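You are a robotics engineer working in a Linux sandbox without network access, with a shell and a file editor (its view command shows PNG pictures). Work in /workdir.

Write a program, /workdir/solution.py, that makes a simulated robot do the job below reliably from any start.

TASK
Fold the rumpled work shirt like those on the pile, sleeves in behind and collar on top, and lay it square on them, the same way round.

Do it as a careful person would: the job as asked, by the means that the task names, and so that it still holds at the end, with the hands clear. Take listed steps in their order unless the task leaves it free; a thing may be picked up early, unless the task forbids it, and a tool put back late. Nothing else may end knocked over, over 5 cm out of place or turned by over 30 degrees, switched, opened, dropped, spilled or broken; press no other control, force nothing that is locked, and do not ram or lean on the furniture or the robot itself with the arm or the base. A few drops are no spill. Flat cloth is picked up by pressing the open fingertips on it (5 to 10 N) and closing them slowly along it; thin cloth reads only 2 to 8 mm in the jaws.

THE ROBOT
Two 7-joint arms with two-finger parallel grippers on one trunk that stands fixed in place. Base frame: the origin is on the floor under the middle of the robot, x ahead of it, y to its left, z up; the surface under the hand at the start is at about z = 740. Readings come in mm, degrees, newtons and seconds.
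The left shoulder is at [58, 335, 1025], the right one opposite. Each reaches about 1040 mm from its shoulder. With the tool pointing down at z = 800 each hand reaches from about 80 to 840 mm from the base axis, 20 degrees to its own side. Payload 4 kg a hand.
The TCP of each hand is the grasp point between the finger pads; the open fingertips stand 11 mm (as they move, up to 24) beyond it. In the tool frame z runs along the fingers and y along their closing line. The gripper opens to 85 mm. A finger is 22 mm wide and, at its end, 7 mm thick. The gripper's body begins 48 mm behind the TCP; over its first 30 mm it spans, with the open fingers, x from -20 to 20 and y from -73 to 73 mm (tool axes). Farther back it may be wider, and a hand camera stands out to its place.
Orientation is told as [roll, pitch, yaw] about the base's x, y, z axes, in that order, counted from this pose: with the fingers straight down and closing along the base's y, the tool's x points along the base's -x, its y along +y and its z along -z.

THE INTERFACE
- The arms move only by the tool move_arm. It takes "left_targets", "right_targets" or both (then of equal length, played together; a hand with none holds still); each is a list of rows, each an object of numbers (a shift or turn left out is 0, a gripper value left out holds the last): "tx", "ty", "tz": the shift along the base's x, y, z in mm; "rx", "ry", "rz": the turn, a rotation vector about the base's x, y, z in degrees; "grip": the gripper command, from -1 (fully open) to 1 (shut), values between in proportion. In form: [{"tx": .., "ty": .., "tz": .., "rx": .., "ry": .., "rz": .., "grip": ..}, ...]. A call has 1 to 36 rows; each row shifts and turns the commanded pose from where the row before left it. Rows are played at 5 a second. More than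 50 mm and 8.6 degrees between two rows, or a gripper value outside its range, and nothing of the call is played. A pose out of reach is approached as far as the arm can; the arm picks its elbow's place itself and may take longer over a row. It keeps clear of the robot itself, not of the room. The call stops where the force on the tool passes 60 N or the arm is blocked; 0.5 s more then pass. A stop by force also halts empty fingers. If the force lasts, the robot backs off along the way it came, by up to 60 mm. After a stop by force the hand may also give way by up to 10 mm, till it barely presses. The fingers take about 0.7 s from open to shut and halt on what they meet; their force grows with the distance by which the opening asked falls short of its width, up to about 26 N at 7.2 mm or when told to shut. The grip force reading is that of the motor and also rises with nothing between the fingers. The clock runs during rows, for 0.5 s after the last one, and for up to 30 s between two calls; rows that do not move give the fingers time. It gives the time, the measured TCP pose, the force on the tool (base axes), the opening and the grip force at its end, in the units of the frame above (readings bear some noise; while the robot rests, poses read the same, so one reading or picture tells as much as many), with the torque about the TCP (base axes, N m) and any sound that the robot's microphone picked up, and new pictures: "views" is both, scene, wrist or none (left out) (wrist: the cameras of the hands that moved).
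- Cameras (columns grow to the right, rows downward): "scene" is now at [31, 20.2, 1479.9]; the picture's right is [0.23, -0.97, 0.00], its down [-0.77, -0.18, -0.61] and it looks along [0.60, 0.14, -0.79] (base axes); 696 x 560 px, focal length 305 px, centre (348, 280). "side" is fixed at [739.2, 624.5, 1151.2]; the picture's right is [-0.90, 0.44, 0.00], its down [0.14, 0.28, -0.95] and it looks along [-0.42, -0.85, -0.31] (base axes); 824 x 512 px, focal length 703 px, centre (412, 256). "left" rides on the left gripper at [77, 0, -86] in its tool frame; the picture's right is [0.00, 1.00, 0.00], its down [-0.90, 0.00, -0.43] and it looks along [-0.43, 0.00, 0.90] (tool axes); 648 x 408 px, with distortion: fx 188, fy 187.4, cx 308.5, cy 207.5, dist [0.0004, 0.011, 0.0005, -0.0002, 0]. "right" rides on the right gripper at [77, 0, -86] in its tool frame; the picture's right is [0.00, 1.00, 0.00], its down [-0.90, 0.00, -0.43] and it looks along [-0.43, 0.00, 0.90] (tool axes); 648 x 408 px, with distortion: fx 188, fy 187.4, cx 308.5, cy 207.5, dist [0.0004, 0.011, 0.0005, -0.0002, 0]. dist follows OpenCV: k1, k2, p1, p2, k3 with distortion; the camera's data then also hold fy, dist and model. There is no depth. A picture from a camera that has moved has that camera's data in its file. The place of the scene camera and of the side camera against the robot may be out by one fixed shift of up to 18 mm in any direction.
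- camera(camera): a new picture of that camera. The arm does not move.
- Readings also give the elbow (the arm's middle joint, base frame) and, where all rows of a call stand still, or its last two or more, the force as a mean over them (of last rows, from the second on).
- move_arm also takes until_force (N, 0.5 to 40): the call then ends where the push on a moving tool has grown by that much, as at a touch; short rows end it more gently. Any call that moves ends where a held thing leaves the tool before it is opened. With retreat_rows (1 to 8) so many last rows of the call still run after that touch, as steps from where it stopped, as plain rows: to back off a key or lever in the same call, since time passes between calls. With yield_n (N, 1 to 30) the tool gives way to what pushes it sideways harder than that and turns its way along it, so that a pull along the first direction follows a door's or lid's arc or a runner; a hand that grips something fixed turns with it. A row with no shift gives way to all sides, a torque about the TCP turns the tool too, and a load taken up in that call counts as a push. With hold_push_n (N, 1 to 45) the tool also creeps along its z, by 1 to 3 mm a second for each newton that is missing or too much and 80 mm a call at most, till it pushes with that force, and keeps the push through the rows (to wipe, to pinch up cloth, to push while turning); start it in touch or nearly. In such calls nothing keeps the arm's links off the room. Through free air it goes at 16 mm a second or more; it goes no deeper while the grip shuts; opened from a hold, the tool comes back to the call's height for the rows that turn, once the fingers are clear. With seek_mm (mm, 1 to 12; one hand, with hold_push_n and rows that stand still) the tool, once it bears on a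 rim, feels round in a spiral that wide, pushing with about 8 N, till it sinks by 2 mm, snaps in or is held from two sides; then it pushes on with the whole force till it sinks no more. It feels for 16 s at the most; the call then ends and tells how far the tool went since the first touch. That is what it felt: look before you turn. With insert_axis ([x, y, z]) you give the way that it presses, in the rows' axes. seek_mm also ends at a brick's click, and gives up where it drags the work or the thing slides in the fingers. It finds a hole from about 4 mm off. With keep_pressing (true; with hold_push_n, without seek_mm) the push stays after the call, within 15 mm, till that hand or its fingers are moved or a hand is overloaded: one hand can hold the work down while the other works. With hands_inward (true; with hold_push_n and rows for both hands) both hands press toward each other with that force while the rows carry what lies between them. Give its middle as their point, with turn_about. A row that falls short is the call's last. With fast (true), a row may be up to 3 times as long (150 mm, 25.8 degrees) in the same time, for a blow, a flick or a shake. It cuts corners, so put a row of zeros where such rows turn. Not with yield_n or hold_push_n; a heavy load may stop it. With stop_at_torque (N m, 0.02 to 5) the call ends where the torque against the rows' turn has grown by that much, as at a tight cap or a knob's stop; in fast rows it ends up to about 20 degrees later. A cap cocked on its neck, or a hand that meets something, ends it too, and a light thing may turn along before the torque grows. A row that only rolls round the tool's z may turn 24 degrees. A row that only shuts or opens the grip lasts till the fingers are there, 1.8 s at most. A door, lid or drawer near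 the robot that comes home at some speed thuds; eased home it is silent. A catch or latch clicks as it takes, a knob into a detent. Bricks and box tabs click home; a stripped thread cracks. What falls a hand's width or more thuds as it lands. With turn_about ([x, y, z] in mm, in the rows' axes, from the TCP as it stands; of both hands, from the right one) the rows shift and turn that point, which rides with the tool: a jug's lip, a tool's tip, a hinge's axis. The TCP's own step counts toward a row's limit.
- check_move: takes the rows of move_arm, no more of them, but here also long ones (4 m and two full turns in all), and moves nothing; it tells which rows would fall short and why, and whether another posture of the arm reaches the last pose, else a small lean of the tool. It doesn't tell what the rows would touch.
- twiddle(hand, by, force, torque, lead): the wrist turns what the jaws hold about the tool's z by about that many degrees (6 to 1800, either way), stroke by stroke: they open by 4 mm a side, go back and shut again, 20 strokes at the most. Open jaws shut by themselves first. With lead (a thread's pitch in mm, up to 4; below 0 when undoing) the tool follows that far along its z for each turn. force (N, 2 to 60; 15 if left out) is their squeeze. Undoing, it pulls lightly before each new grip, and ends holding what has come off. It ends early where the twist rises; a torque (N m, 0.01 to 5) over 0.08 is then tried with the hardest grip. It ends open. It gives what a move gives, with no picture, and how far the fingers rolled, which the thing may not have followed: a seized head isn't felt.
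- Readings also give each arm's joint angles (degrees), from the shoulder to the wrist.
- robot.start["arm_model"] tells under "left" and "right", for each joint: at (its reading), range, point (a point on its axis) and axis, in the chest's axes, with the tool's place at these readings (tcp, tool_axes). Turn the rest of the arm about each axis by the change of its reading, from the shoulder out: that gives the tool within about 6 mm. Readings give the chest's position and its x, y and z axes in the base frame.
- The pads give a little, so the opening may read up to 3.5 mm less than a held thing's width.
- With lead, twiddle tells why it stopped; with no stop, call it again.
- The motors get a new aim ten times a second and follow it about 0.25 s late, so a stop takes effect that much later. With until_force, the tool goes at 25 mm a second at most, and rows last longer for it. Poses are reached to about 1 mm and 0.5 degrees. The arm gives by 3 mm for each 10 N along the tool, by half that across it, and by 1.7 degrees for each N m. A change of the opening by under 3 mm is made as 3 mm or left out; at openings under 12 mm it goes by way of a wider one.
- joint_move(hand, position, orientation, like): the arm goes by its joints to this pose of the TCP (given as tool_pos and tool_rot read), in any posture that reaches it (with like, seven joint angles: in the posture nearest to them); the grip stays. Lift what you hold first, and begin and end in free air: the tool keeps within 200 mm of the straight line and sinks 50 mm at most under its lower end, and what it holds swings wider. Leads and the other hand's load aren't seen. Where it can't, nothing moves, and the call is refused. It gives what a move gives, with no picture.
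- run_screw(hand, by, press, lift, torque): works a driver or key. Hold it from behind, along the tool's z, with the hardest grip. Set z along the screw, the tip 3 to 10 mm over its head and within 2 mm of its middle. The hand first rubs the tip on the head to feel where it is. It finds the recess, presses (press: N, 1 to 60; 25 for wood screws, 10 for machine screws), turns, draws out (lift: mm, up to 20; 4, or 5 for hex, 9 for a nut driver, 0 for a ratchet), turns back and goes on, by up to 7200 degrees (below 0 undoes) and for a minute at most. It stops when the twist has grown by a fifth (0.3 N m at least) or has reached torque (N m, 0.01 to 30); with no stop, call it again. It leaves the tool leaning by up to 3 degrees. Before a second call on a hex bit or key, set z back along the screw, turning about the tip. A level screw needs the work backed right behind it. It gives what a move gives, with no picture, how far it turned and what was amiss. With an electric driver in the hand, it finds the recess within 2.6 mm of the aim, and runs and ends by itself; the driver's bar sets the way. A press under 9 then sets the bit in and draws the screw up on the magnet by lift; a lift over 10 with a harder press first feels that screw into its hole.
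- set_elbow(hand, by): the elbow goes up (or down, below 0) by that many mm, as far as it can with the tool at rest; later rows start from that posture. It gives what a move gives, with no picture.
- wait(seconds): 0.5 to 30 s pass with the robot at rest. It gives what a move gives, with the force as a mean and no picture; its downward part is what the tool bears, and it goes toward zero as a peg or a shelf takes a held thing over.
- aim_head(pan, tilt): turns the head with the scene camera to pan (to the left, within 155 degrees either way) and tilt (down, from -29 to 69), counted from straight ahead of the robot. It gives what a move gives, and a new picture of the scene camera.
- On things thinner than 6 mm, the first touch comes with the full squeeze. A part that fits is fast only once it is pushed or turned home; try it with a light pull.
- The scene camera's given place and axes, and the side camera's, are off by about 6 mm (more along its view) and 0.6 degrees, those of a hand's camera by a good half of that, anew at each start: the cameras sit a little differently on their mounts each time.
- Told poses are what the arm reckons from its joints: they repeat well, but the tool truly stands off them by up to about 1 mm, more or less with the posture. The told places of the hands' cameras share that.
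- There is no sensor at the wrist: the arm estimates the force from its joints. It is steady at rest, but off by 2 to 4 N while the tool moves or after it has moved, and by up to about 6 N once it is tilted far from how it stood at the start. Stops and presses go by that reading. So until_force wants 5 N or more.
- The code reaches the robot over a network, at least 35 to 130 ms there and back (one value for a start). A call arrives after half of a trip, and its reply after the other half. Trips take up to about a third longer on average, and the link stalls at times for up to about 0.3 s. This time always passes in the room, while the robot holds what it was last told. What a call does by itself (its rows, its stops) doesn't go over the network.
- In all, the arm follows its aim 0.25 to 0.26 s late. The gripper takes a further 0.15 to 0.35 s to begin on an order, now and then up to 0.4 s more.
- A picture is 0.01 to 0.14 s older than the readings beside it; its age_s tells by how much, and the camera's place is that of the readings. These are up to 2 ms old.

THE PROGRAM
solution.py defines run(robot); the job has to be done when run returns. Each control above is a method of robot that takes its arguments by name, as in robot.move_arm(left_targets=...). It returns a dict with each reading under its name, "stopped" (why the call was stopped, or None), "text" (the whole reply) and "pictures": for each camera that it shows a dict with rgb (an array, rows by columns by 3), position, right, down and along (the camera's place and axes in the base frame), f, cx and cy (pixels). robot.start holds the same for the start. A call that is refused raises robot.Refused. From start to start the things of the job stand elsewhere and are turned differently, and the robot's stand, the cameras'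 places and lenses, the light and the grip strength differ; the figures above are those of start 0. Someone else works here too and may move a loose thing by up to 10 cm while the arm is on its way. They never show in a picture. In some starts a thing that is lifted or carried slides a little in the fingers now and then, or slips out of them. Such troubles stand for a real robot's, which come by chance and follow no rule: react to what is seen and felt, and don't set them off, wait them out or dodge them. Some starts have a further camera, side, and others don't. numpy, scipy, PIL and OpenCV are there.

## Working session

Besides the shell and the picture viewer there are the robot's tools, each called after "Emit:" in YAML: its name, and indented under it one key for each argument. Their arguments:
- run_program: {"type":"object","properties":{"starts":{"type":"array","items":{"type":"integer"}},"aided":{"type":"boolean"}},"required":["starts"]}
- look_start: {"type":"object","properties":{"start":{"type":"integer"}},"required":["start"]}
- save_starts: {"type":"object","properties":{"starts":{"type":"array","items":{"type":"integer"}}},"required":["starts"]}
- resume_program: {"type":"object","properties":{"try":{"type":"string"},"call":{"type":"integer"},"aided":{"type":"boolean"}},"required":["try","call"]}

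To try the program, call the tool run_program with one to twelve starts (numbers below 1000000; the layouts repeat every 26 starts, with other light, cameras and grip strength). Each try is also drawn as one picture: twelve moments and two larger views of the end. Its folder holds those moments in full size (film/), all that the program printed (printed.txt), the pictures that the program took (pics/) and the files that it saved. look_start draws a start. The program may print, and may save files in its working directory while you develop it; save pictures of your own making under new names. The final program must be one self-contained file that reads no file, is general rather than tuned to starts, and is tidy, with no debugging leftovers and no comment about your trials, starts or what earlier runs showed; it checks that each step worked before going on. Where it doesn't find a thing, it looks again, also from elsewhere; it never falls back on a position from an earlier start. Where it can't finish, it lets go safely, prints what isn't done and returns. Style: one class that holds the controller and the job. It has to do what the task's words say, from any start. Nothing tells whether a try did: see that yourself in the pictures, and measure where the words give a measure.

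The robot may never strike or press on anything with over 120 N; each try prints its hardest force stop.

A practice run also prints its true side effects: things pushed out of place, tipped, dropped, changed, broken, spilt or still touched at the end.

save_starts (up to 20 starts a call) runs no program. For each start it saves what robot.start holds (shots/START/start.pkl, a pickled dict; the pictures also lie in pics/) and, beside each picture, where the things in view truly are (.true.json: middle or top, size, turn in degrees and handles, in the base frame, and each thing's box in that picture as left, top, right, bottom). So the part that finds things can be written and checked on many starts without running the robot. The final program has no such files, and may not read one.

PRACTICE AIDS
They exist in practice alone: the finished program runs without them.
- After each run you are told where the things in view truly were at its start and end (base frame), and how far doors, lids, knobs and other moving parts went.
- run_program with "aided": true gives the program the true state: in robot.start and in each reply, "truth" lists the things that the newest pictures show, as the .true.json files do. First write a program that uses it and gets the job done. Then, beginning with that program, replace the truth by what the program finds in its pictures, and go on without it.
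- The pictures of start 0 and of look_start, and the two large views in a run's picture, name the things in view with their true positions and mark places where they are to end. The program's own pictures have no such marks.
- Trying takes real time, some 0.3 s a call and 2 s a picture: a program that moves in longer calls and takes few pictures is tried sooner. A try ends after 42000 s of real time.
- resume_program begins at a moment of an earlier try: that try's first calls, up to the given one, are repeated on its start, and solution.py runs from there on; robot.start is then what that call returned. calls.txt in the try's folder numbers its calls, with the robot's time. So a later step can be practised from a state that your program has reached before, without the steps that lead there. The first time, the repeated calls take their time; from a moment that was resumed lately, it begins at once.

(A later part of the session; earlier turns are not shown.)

Emit:
run_program:
  starts: [726,747,783,806,848,905,1020,1136,1233,1348]

```text
start 726: the program ran to its end; ended at 1154 s after 495 calls; force stops 0; side effects: none; picture: runs/033_start726/film.png
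truly, at the start (base frame, mm): rumpled work shirt middle [561.0, 9.0, 785.0], its own corners (two of the hem, then the upper outer ends) [[555.0, 20.0, 795.0], [497.0, -50.0, 741.0], [534.0, 8.0, 741.0], [634.0, -93.0, 741.0]], the middle of its top edge [579.0, -25.0, 744.0], 13% lying open
truly, at the end (base frame, mm): rumpled work shirt middle [630.0, -559.0, 791.0], its own corners (two of the hem, then the upper outer ends) [[728.0, -472.0, 785.0], [777.0, -617.0, 793.0], [755.0, -624.0, 800.0], [720.0, -503.0, 799.0]], the middle of its top edge [817.0, -503.0, 775.0], 30% lying open; boxed cell middle [618.0, 405.0, 750.0], turned 5.0 degrees; brown accessory box lid flap middle [583.0, 528.0, 741.0], turned to 0.0 degrees (shut 90.0, open 0.0); folded work shirt middle [629.0, -548.0, 769.0], turned -76.0 degrees
truly, parts that move: brown accessory box lid flap turns from 90 (shut) to 0 (open) degrees: 0 at the start, 0 to 0 on the way, 0 at the end; brown accessory box left lid wing turns from 90 (shut) to 0 (open) degrees: 0 at the start, 0 to 0 on the way, 0 at the end; brown accessory box lid turns from 90 (shut) to 0 (open) degrees: 0 at the start, 0 to 0 on the way, 0 at the end; brown accessory box left back ear turns from 90 (shut) to 0 (open) degrees: 0 at the start, 0 to 0 on the way, 0 at the end; brown accessory box right lid wing turns from 90 (shut) to 0 (open) degrees: 0 at the start, 0 to 0 on the way, 0 at the end; brown accessory box back wall turns from 90 (shut) to 0 (open) degrees: -0 at the start, -0 to -0 on the way, -0 at the end
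The folded shirt measures 270 by 351 mm.
On the pile it overhangs by 16 mm, and its print is 15 mm out of place.
Attempt 1 did not work out: a lower layer sticks out.
Spreading the shirt again: a hand fell short.
The folded shirt measures 274 by 355 mm.
On the pile it overhangs by 18 mm, and its print is 4 mm out of place.
The shirt lies folded on the pile.

start 747: the program ran to its end; ended at 338 s after 149 calls; force stops 0; side effects: none; picture: runs/033_start747/film.png
truly, at the start (base frame, mm): rumpled work shirt middle [485.0, -26.0, 785.0], its own corners (two of the hem, then the upper outer ends) [[485.0, -14.0, 795.0], [402.0, -50.0, 741.0], [461.0, -15.0, 741.0], [505.0, -149.0, 741.0]], the middle of its top edge [487.0, -64.0, 744.0], 13% lying open; folded work shirt middle [490.0, -620.0, 769.0], turned -89.0 degrees; boxed cell middle [518.0, 355.0, 750.0], turned 5.0 degrees
truly, at the end (base frame, mm): rumpled work shirt middle [478.0, -629.0, 793.0], its own corners (two of the hem, then the upper outer ends) [[590.0, -577.0, 782.0], [571.0, -737.0, 785.0], [595.0, -704.0, 787.0], [580.0, -617.0, 798.0]], the middle of its top edge [677.0, -626.0, 779.0], 30% lying open; boxed cell middle [518.0, 355.0, 750.0], turned 5.0 degrees; brown accessory box lid flap middle [483.0, 478.0, 741.0], turned to 0.0 degrees (shut 90.0, open 0.0)
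truly, parts that move: brown accessory box lid flap turns from 90 (shut) to 0 (open) degrees: 0 at the start, 0 to 0 on the way, 0 at the end; brown accessory box left lid wing turns from 90 (shut) to 0 (open) degrees: 0 at the start, 0 to 0 on the way, 0 at the end; brown accessory box lid turns from 90 (shut) to 0 (open) degrees: 0 at the start, 0 to 0 on the way, 0 at the end; brown accessory box left back ear turns from 90 (shut) to 0 (open) degrees: 0 at the start, 0 to 0 on the way, 0 at the end; brown accessory box right lid wing turns from 90 (shut) to 0 (open) degrees: 0 at the start, 0 to 0 on the way, 0 at the end
The folded shirt measures 268 by 362 mm.
On the pile it overhangs by 14 mm, and its print is 2 mm out of place.
The shirt lies folded on the pile.

start 783: the program ran to its end; ended at 330 s after 142 calls; force stops 0; side effects: none; picture: runs/033_start783/film.png
truly, at the start (base frame, mm): rumpled work shirt middle [597.0, 32.0, 785.0], its own corners (two of the hem, then the upper outer ends) [[592.0, 43.0, 795.0], [528.0, -20.0, 741.0], [570.0, 33.0, 741.0], [661.0, -76.0, 741.0]], the middle of its top edge [613.0, -3.0, 744.0], 13% lying open; boxed cell middle [618.0, 455.0, 750.0], turned 5.0 degrees
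truly, at the end (base frame, mm): rumpled work shirt middle [680.0, -655.0, 792.0], its own corners (two of the hem, then the upper outer ends) [[818.0, -610.0, 795.0], [801.0, -774.0, 783.0], [777.0, -725.0, 789.0], [773.0, -632.0, 797.0]], the middle of its top edge [863.0, -690.0, 781.0], 30% lying open; boxed cell middle [618.0, 455.0, 750.0], turned 5.0 degrees
truly, parts that move: brown accessory box left lid wing turns from 90 (shut) to 0 (open) degrees: 0 at the start, 0 to 0 on the way, 0 at the end; brown accessory box lid flap turns from 90 (shut) to 0 (open) degrees: 0 at the start, 0 to 0 on the way, 0 at the end; brown accessory box lid turns from 90 (shut) to 0 (open) degrees: 0 at the start, 0 to 0 on the way, 0 at the end; brown accessory box left back ear turns from 90 (shut) to 0 (open) degrees: 0 at the start, 0 to 0 on the way, 0 at the end; brown accessory box right lid wing turns from 90 (shut) to 0 (open) degrees: 0 at the start, 0 to 0 on the way, 0 at the end
The folded shirt measures 276 by 354 mm.
On the pile it overhangs by 14 mm, and its print is 10 mm out of place.
The shirt lies folded on the pile.

start 806: the program ran to its end; ended at 1110 s after 472 calls; force stops 0; side effects: none; picture: runs/033_start806/film.png
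truly, at the start (base frame, mm): rumpled work shirt middle [594.0, 103.0, 785.0], its own corners (two of the hem, then the upper outer ends) [[593.0, 115.0, 795.0], [513.0, 74.0, 741.0], [569.0, 113.0, 741.0], [622.0, -19.0, 741.0]], the middle of its top edge [598.0, 65.0, 744.0], 13% lying open; boxed cell middle [568.0, 505.0, 750.0], turned 5.0 degrees
truly, at the end (base frame, mm): rumpled work shirt middle [647.0, -501.0, 792.0], its own corners (two of the hem, then the upper outer ends) [[786.0, -423.0, 786.0], [773.0, -604.0, 788.0], [749.0, -569.0, 798.0], [727.0, -457.0, 802.0]], the middle of its top edge [831.0, -512.0, 781.0], 29% lying open; boxed cell middle [568.0, 505.0, 750.0], turned 5.0 degrees; folded work shirt middle [667.0, -501.0, 769.0], turned -96.0 degrees; folded work shirt middle [669.0, -512.0, 749.0], turned -98.0 degrees
truly, parts that move: brown accessory box left lid wing turns from 90 (shut) to 0 (open) degrees: 0 at the start, 0 to 0 on the way, 0 at the end; brown accessory box lid flap turns from 90 (shut) to 0 (open) degrees: 0 at the start, 0 to 0 on the way, 0 at the end; brown accessory box lid turns from 90 (shut) to 0 (open) degrees: 0 at the start, 0 to 0 on the way, 0 at the end; brown accessory box left back ear turns from 90 (shut) to 0 (open) degrees: 0 at the start, 0 to 0 on the way, 0 at the end; brown accessory box right lid wing turns from 90 (shut) to 0 (open) degrees: 0 at the start, 0 to 0 on the way, 0 at the end
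The folded shirt measures 280 by 353 mm.
On the pile it overhangs by 7 mm, and its print is 11 mm out of place.
Attempt 1 did not work out: a lower layer sticks out.
The folded shirt measures 304 by 351 mm.
Attempt 2 did not work out: the folded shirt is not of the pile's size.
The folded shirt measures 274 by 355 mm.
On the pile it overhangs by 8 mm, and its print is 5 mm out of place.
The shirt lies folded on the pile.

start 848: the program ran to its end; ended at 507 s after 208 calls; force stops 0; side effects: none; picture: runs/033_start848/film.png
truly, at the start (base frame, mm): rumpled work shirt middle [438.0, 416.0, 785.0], its own corners (two of the hem, then the upper outer ends) [[437.0, 428.0, 795.0], [356.0, 387.0, 741.0], [412.0, 426.0, 741.0], [465.0, 294.0, 741.0]], the middle of its top edge [441.0, 378.0, 744.0], 13% lying open; folded work shirt middle [459.0, -177.0, 769.0], turned -79.0 degrees; folded work shirt middle [464.0, -177.0, 749.0], turned -81.0 degrees
truly, at the end (base frame, mm): rumpled work shirt middle [449.0, -178.0, 792.0], its own corners (two of the hem, then the upper outer ends) [[556.0, -135.0, 784.0], [573.0, -218.0, 794.0], [546.0, -205.0, 801.0], [550.0, -102.0, 795.0]], the middle of its top edge [637.0, -141.0, 781.0], 29% lying open; folded work shirt middle [459.0, -177.0, 769.0], turned -79.0 degrees; folded work shirt middle [464.0, -177.0, 749.0], turned -81.0 degrees
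truly, parts that move: brown accessory box left lid wing turns from 90 (shut) to 0 (open) degrees: 0 at the start, 0 to 0 on the way, 0 at the end; brown accessory box lid flap turns from 90 (shut) to 0 (open) degrees: 0 at the start, 0 to 0 on the way, 0 at the end; brown accessory box lid turns from 90 (shut) to 0 (open) degrees: 0 at the start, 0 to 0 on the way, 0 at the end; brown accessory box right lid wing turns from 90 (shut) to 0 (open) degrees: 0 at the start, 0 to 0 on the way, 0 at the end
The folded shirt measures 277 by 352 mm.
On the pile it overhangs by 14 mm, and its print is 11 mm out of place.
The shirt lies folded on the pile.

start 905: the program ran to its end; ended at 314 s after 138 calls; force stops 0; side effects: none; picture: runs/033_start905/film.png
truly, at the start (base frame, mm): rumpled work shirt middle [516.0, -131.0, 785.0], its own corners (two of the hem, then the upper outer ends) [[520.0, -120.0, 795.0], [429.0, -126.0, 741.0], [496.0, -113.0, 741.0], [494.0, -254.0, 741.0]], the middle of its top edge [504.0, -168.0, 744.0], 13% lying open; boxed cell middle [518.0, 355.0, 750.0], turned 5.0 degrees; folded work shirt middle [626.0, -584.0, 769.0], turned -75.0 degrees; folded work shirt middle [630.0, -588.0, 749.0], turned -78.0 degrees
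truly, at the end (base frame, mm): rumpled work shirt middle [609.0, -591.0, 792.0], its own corners (two of the hem, then the upper outer ends) [[699.0, -514.0, 785.0], [775.0, -649.0, 788.0], [726.0, -644.0, 803.0], [681.0, -506.0, 795.0]], the middle of its top edge [792.0, -551.0, 781.0], 28% lying open; boxed cell middle [518.0, 355.0, 750.0], turned 5.0 degrees; brown accessory box lid flap middle [483.0, 478.0, 741.0], turned to 0.0 degrees (shut 90.0, open 0.0)
truly, parts that move: brown accessory box lid flap turns from 90 (shut) to 0 (open) degrees: 0 at the start, 0 to 0 on the way, 0 at the end; brown accessory box left lid wing turns from 90 (shut) to 0 (open) degrees: 0 at the start, 0 to 0 on the way, 0 at the end; brown accessory box lid turns from 90 (shut) to 0 (open) degrees: 0 at the start, 0 to 0 on the way, 0 at the end; brown accessory box left back ear turns from 90 (shut) to 0 (open) degrees: 0 at the start, 0 to 0 on the way, 0 at the end; brown accessory box right lid wing turns from 90 (shut) to 0 (open) degrees: 0 at the start, 0 to 0 on the way, 0 at the end
The folded shirt measures 278 by 348 mm.
On the pile it overhangs by 4 mm, and its print is 10 mm out of place.
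The shirt lies folded on the pile.

start 1020: the program ran to its end; ended at 1647 s after 660 calls; force stops 0; side effects: none; picture: runs/033_start1020/film.png
truly, at the start (base frame, mm): rumpled work shirt middle [520.0, -155.0, 785.0], its own corners (two of the hem, then the upper outer ends) [[517.0, -143.0, 795.0], [443.0, -194.0, 741.0], [494.0, -149.0, 741.0], [563.0, -272.0, 741.0]], the middle of its top edge [529.0, -192.0, 744.0], 13% lying open; boxed cell middle [518.0, 255.0, 750.0], turned 5.0 degrees; folded work shirt middle [574.0, -761.0, 769.0], turned -71.0 degrees
truly, at the end (base frame, mm): rumpled work shirt middle [575.0, -761.0, 793.0], its own corners (two of the hem, then the upper outer ends) [[659.0, -664.0, 786.0], [722.0, -803.0, 800.0], [706.0, -778.0, 802.0], [644.0, -679.0, 802.0]], the middle of its top edge [745.0, -684.0, 781.0], 30% lying open; boxed cell middle [518.0, 255.0, 750.0], turned 5.0 degrees; brown accessory box lid flap middle [483.0, 378.0, 741.0], turned to 0.0 degrees (shut 90.0, open 0.0); brown accessory box lid middle [483.0, 474.0, 741.0], turned to 0.0 degrees (shut 90.0, open 0.0); brown accessory box right lid wing middle [372.0, 471.0, 741.0], turned to 0.0 degrees (shut 90.0, open 0.0); brown accessory box left lid wing middle [594.0, 471.0, 741.0], turned to 0.0 degrees (shut 90.0, open 0.0)
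truly, parts that move: brown accessory box lid flap turns from 90 (shut) to 0 (open) degrees: 0 at the start, 0 to 0 on the way, 0 at the end; brown accessory box lid turns from 90 (shut) to 0 (open) degrees: 0 at the start, 0 to 0 on the way, 0 at the end; brown accessory box right lid wing turns from 90 (shut) to 0 (open) degrees: 0 at the start, 0 to 0 on the way, 0 at the end; brown accessory box left lid wing turns from 90 (shut) to 0 (open) degrees: 0 at the start, 0 to 0 on the way, 0 at the end; brown accessory box left back ear turns from 90 (shut) to 0 (open) degrees: 0 at the start, 0 to 0 on the way, 0 at the end; brown accessory box back wall turns from 90 (shut) to 0 (open) degrees: -0 at the start, -0 to -0 on the way, -0 at the end
The folded shirt measures 280 by 346 mm.
On the pile it overhangs by 19 mm, and its print is 12 mm out of place.
Attempt 1 did not work out: the front has a pleat.
The folded shirt measures 280 by 348 mm.
On the pile it overhangs by 19 mm, and its print is 9 mm out of place.
Attempt 2 did not work out: the front has a pleat.
The folded shirt measures 284 by 342 mm.
On the pile it overhangs by 13 mm, and its print is 10 mm out of place.
The shirt lies folded on the pile.

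start 1136: the program ran to its end; ended at 1730 s after 715 calls; force stops 0; side effects: none; picture: runs/033_start1136/film.png
truly, at the start (base frame, mm): rumpled work shirt middle [541.0, 495.0, 785.0], its own corners (two of the hem, then the upper outer ends) [[542.0, 507.0, 795.0], [456.0, 482.0, 741.0], [519.0, 509.0, 741.0], [545.0, 370.0, 741.0]], the middle of its top edge [538.0, 457.0, 744.0], 13% lying open; folded work shirt middle [604.0, -51.0, 769.0], turned -90.0 degrees; folded work shirt middle [610.0, -60.0, 749.0], turned -93.0 degrees
truly, at the end (base frame, mm): rumpled work shirt middle [610.0, -86.0, 793.0], its own corners (two of the hem, then the upper outer ends) [[731.0, -37.0, 786.0], [707.0, -181.0, 802.0], [721.0, -122.0, 793.0], [692.0, -22.0, 802.0]], the middle of its top edge [801.0, -62.0, 781.0], 28% lying open; folded work shirt middle [622.0, -81.0, 769.0], turned -85.0 degrees; folded work shirt middle [614.0, -78.0, 749.0], turned -90.0 degrees
truly, parts that move: brown accessory box lid flap turns from 90 (shut) to 0 (open) degrees: 0 at the start, 0 to 0 on the way, 0 at the end; brown accessory box left lid wing turns from 90 (shut) to 0 (open) degrees: 0 at the start, 0 to 0 on the way, 0 at the end; brown accessory box right lid wing turns from 90 (shut) to 0 (open) degrees: 0 at the start, 0 to 0 on the way, 0 at the end; brown accessory box lid turns from 90 (shut) to 0 (open) degrees: 0 at the start, 0 to 0 on the way, 0 at the end; brown accessory box back wall turns from 90 (shut) to 0 (open) degrees: -0 at the start, -0 to -0 on the way, -0 at the end; brown accessory box right back ear turns from 90 (shut) to 0 (open) degrees: 0 at the start, 0 to 0 on the way, 0 at the end; brown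 accessory box left back ear turns from 90 (shut) to 0 (open) degrees: 0 at the start, 0 to 0 on the way, 0 at the end; brown accessory box right side turns from 90 (shut) to 0 (open) degrees: 0 at the start, 0 to 0 on the way, 0 at the end
The folded shirt measures 286 by 334 mm.
Attempt 1 did not work out: the folded shirt is not of the pile's size.
Spreading the shirt again: the lowest corner could not be pinched.
The folded shirt measures 283 by 347 mm.
On the pile it overhangs by 13 mm, and its print is 24 mm out of place.
Attempt 2 did not work out: a lower layer sticks out.
The folded shirt measures 274 by 360 mm.
On the pile it overhangs by 6 mm, and its print is 6 mm out of place.
Attempt 3 did not work out: the front has a pleat.
The folded shirt measures 262 by 354 mm.
On the pile it overhangs by 12 mm, and its print is 12 mm out of place.
The shirt lies folded on the pile.

start 1233: the program ran to its end; ended at 272 s after 109 calls; force stops 0; side effects: none; picture: runs/033_start1233/film.png
truly, at the start (base frame, mm): rumpled work shirt middle [477.0, 70.0, 785.0], its own corners (two of the hem, then the upper outer ends) [[478.0, 82.0, 795.0], [392.0, 54.0, 741.0], [454.0, 83.0, 741.0], [486.0, -55.0, 741.0]], the middle of its top edge [475.0, 32.0, 744.0], 13% lying open; folded work shirt middle [457.0, -483.0, 769.0], turned -80.0 degrees; boxed cell middle [468.0, 455.0, 750.0], turned 5.0 degrees; folded work shirt middle [462.0, -482.0, 749.0], turned -83.0 degrees
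truly, at the end (base frame, mm): rumpled work shirt middle [451.0, -486.0, 793.0], its own corners (two of the hem, then the upper outer ends) [[572.0, -430.0, 790.0], [594.0, -530.0, 792.0], [559.0, -509.0, 795.0], [532.0, -460.0, 808.0]], the middle of its top edge [637.0, -462.0, 781.0], 29% lying open; folded work shirt middle [457.0, -483.0, 769.0], turned -80.0 degrees; boxed cell middle [468.0, 455.0, 750.0], turned 5.0 degrees; folded work shirt middle [462.0, -482.0, 749.0], turned -83.0 degrees
truly, parts that move: brown accessory box left lid wing turns from 90 (shut) to 0 (open) degrees: 0 at the start, 0 to 0 on the way, 0 at the end; brown accessory box lid flap turns from 90 (shut) to 0 (open) degrees: 0 at the start, 0 to 0 on the way, 0 at the end; brown accessory box lid turns from 90 (shut) to 0 (open) degrees: 0 at the start, 0 to 0 on the way, 0 at the end; brown accessory box left back ear turns from 90 (shut) to 0 (open) degrees: 0 at the start, 0 to 0 on the way, 0 at the end; brown accessory box right lid wing turns from 90 (shut) to 0 (open) degrees: 0 at the start, 0 to 0 on the way, 0 at the end
The folded shirt measures 270 by 354 mm.
On the pile it overhangs by 9 mm, and its print is 14 mm out of place.
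The shirt lies folded on the pile.

start 1348: the program ran to its end; ended at 311 s after 131 calls; force stops 0; side effects: none; picture: runs/033_start1348/film.png
truly, at the start (base frame, mm): rumpled work shirt middle [666.0, -125.0, 785.0], its own corners (two of the hem, then the upper outer ends) [[670.0, -113.0, 795.0], [579.0, -117.0, 741.0], [647.0, -106.0, 741.0], [640.0, -247.0, 741.0]], the middle of its top edge [654.0, -161.0, 744.0], 13% lying open
truly, at the end (base frame, mm): rumpled work shirt middle [621.0, -752.0, 791.0], its own corners (two of the hem, then the upper outer ends) [[759.0, -698.0, 788.0], [753.0, -871.0, 784.0], [714.0, -813.0, 785.0], [726.0, -699.0, 802.0]], the middle of its top edge [802.0, -776.0, 781.0], 29% lying open; boxed cell middle [618.0, 355.0, 750.0], turned 5.0 degrees; brown accessory box lid flap middle [583.0, 478.0, 741.0], turned to 0.0 degrees (shut 90.0, open 0.0)
truly, parts that move: brown accessory box lid flap turns from 90 (shut) to 0 (open) degrees: 0 at the start, 0 to 0 on the way, 0 at the end; brown accessory box left lid wing turns from 90 (shut) to 0 (open) degrees: 0 at the start, 0 to 0 on the way, 0 at the end; brown accessory box lid turns from 90 (shut) to 0 (open) degrees: 0 at the start, 0 to 0 on the way, 0 at the end; brown accessory box left back ear turns from 90 (shut) to 0 (open) degrees: 0 at the start, 0 to 0 on the way, 0 at the end; brown accessory box right lid wing turns from 90 (shut) to 0 (open) degrees: 0 at the start, 0 to 0 on the way, 0 at the end
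The folded shirt measures 270 by 353 mm.
On the pile it overhangs by 11 mm, and its print is 7 mm out of place.
The shirt lies folded on the pile.
```

```bash
cd /workdir && cmp solution.py dev/final_033.py && cmp solution.py runs/033_start747/solution.py && echo same; timeout 150 python dev/fin.py $(cd runs; ls -d 033_*)
```

```text
same
033_start1020 147 pilecost 1.7 extent across -141..162 along -177..189 print [2. 8.] (pile [-7. -3.])
033_start1020 385 pilecost 1.8 extent across -163..143 along -186..198 print [-19.  11.] (pile [-8. -3.])
033_start1020 703 pilecost 1.7 extent across -157..140 along -186..200 print [-20.  19.] (pile [-7. -3.])
033_start1136 323 pilecost 4.3 extent across -156..156 along -192..191 print [-34.  -0.] (pile [-5. -1.])
033_start1136 548 pilecost 4.4 extent across -144..147 along -192..185 print [-4. 12.] (pile [-6. -2.])
033_start1136 773 pilecost 4.3 extent across -140..137 along -192..199 print [-22.  23.] (pile [-5. -1.])
033_start1233 131 pilecost 2.4 extent across -145..145 along -178..195 print [ 3. 10.] (pile [-7. -5.])
033_start1348 144 pilecost 2.7 extent across -154..152 along -190..188 print [-18.  18.] (pile [-8. -1.])
033_start726 339 pilecost 1.7 extent across -148..148 along -184..203 print [-25.  13.] (pile [-7. -5.])
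033_start726 533 pilecost 1.4 extent across -151..158 along -176..204 print [-6. 18.] (pile [-6. -5.])
033_start747 163 pilecost 3.3 extent across -147..150 along -184..200 print [-11.  12.] (pile [-10.  -5.])
033_start783 155 pilecost 2.6 extent across -148..157 along -179..192 print [ 1. 14.] (pile [-7. -0.])
033_start806 150 pilecost 2.1 extent across -150..147 along -185..186 print [2. 7.] (pile [-6. -1.])
033_start806 510 pilecost 2.0 extent across -149..143 along -186..195 print [-14.  12.] (pile [-5. -1.])
033_start848 243 pilecost 2.9 extent across -150..141 along -185..199 print [-16.  25.] (pile [-7. -3.])
033_start905 150 pilecost 2.0 extent across -147..140 along -190..190 print [-20.  15.] (pile [-6. -2.])
```

View /workdir/view/h.png

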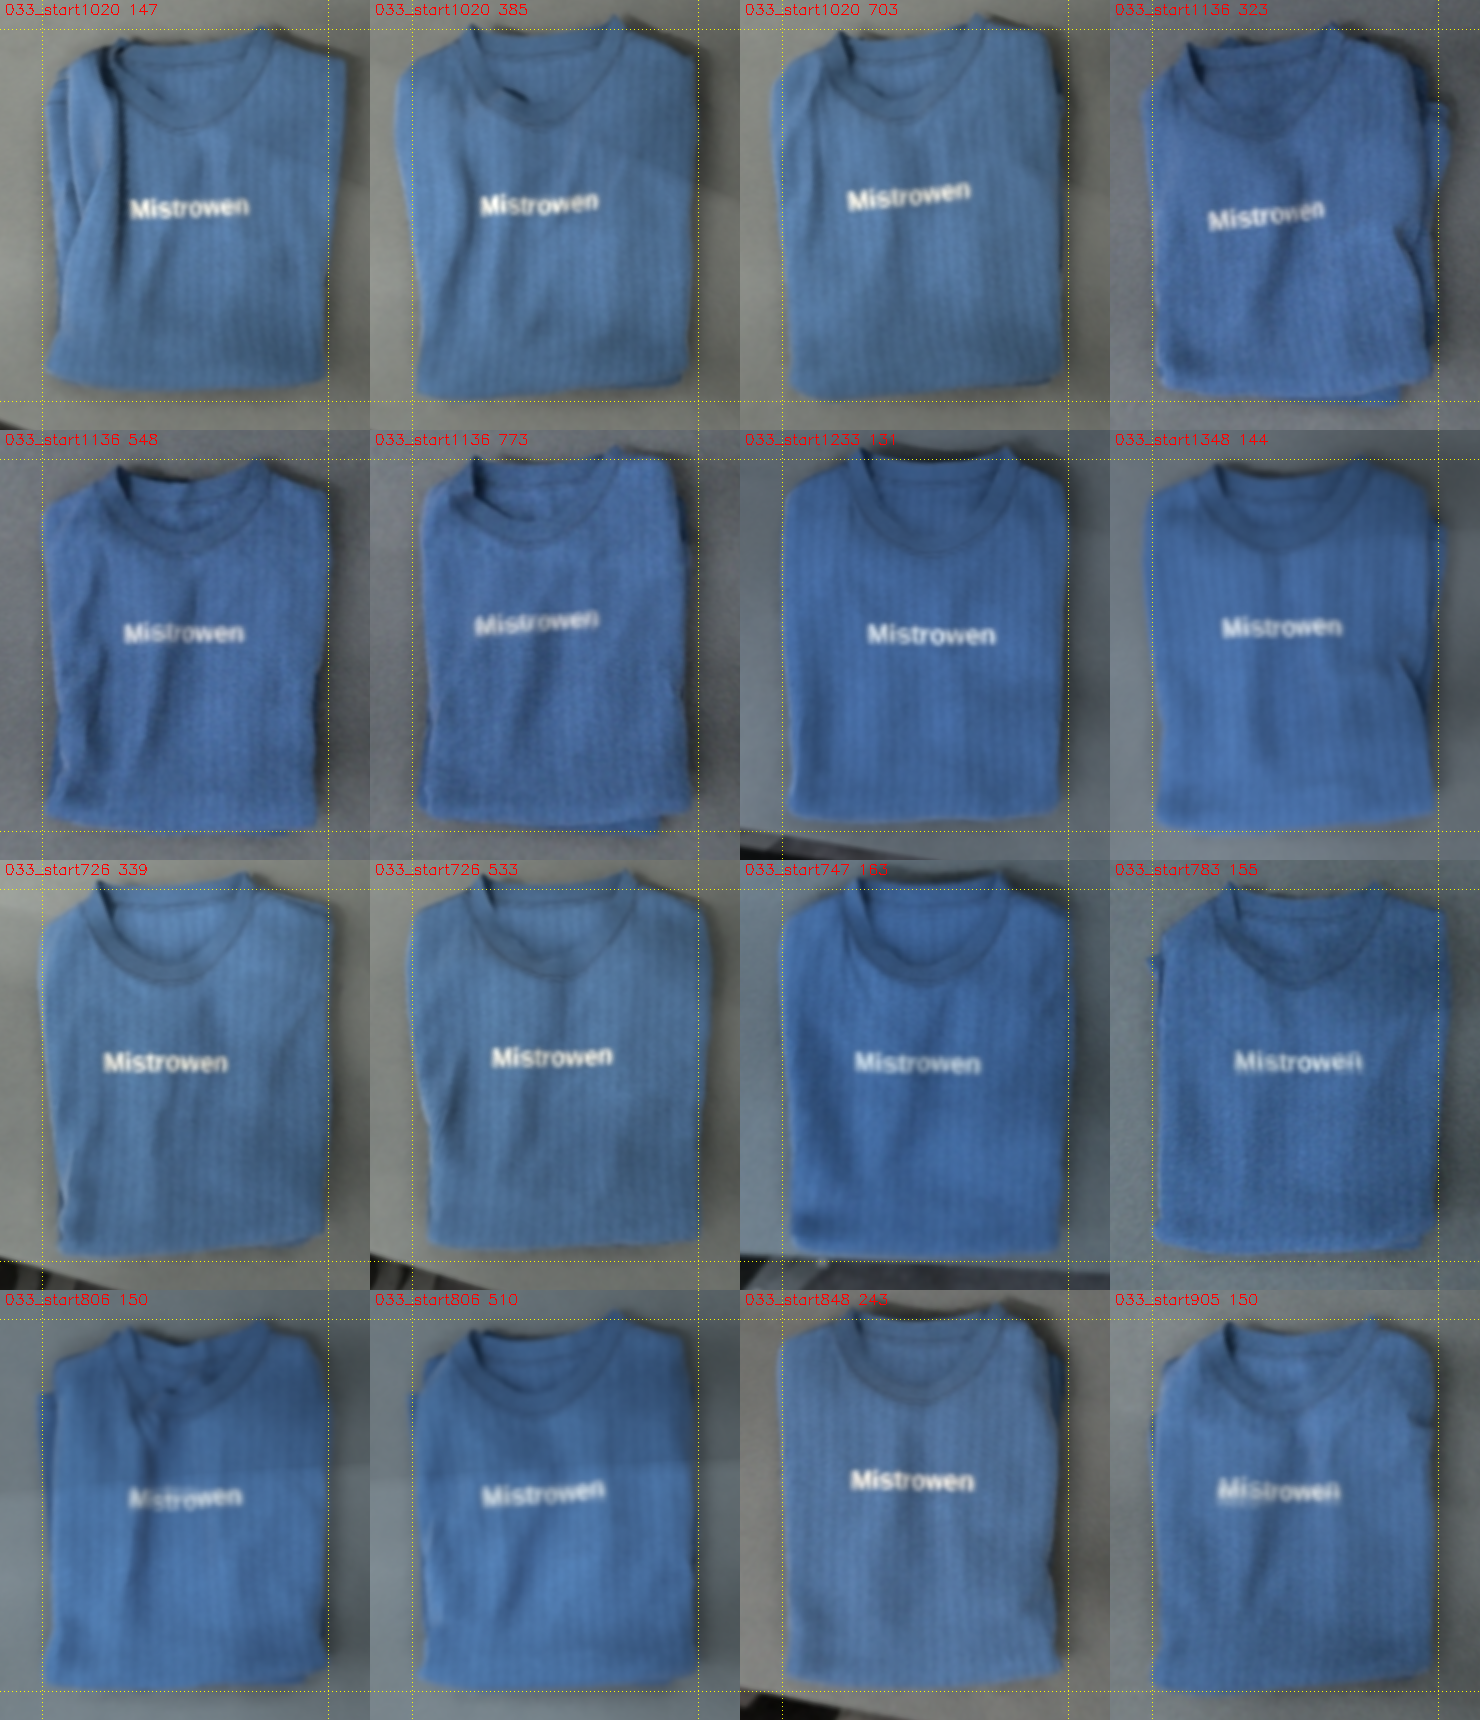

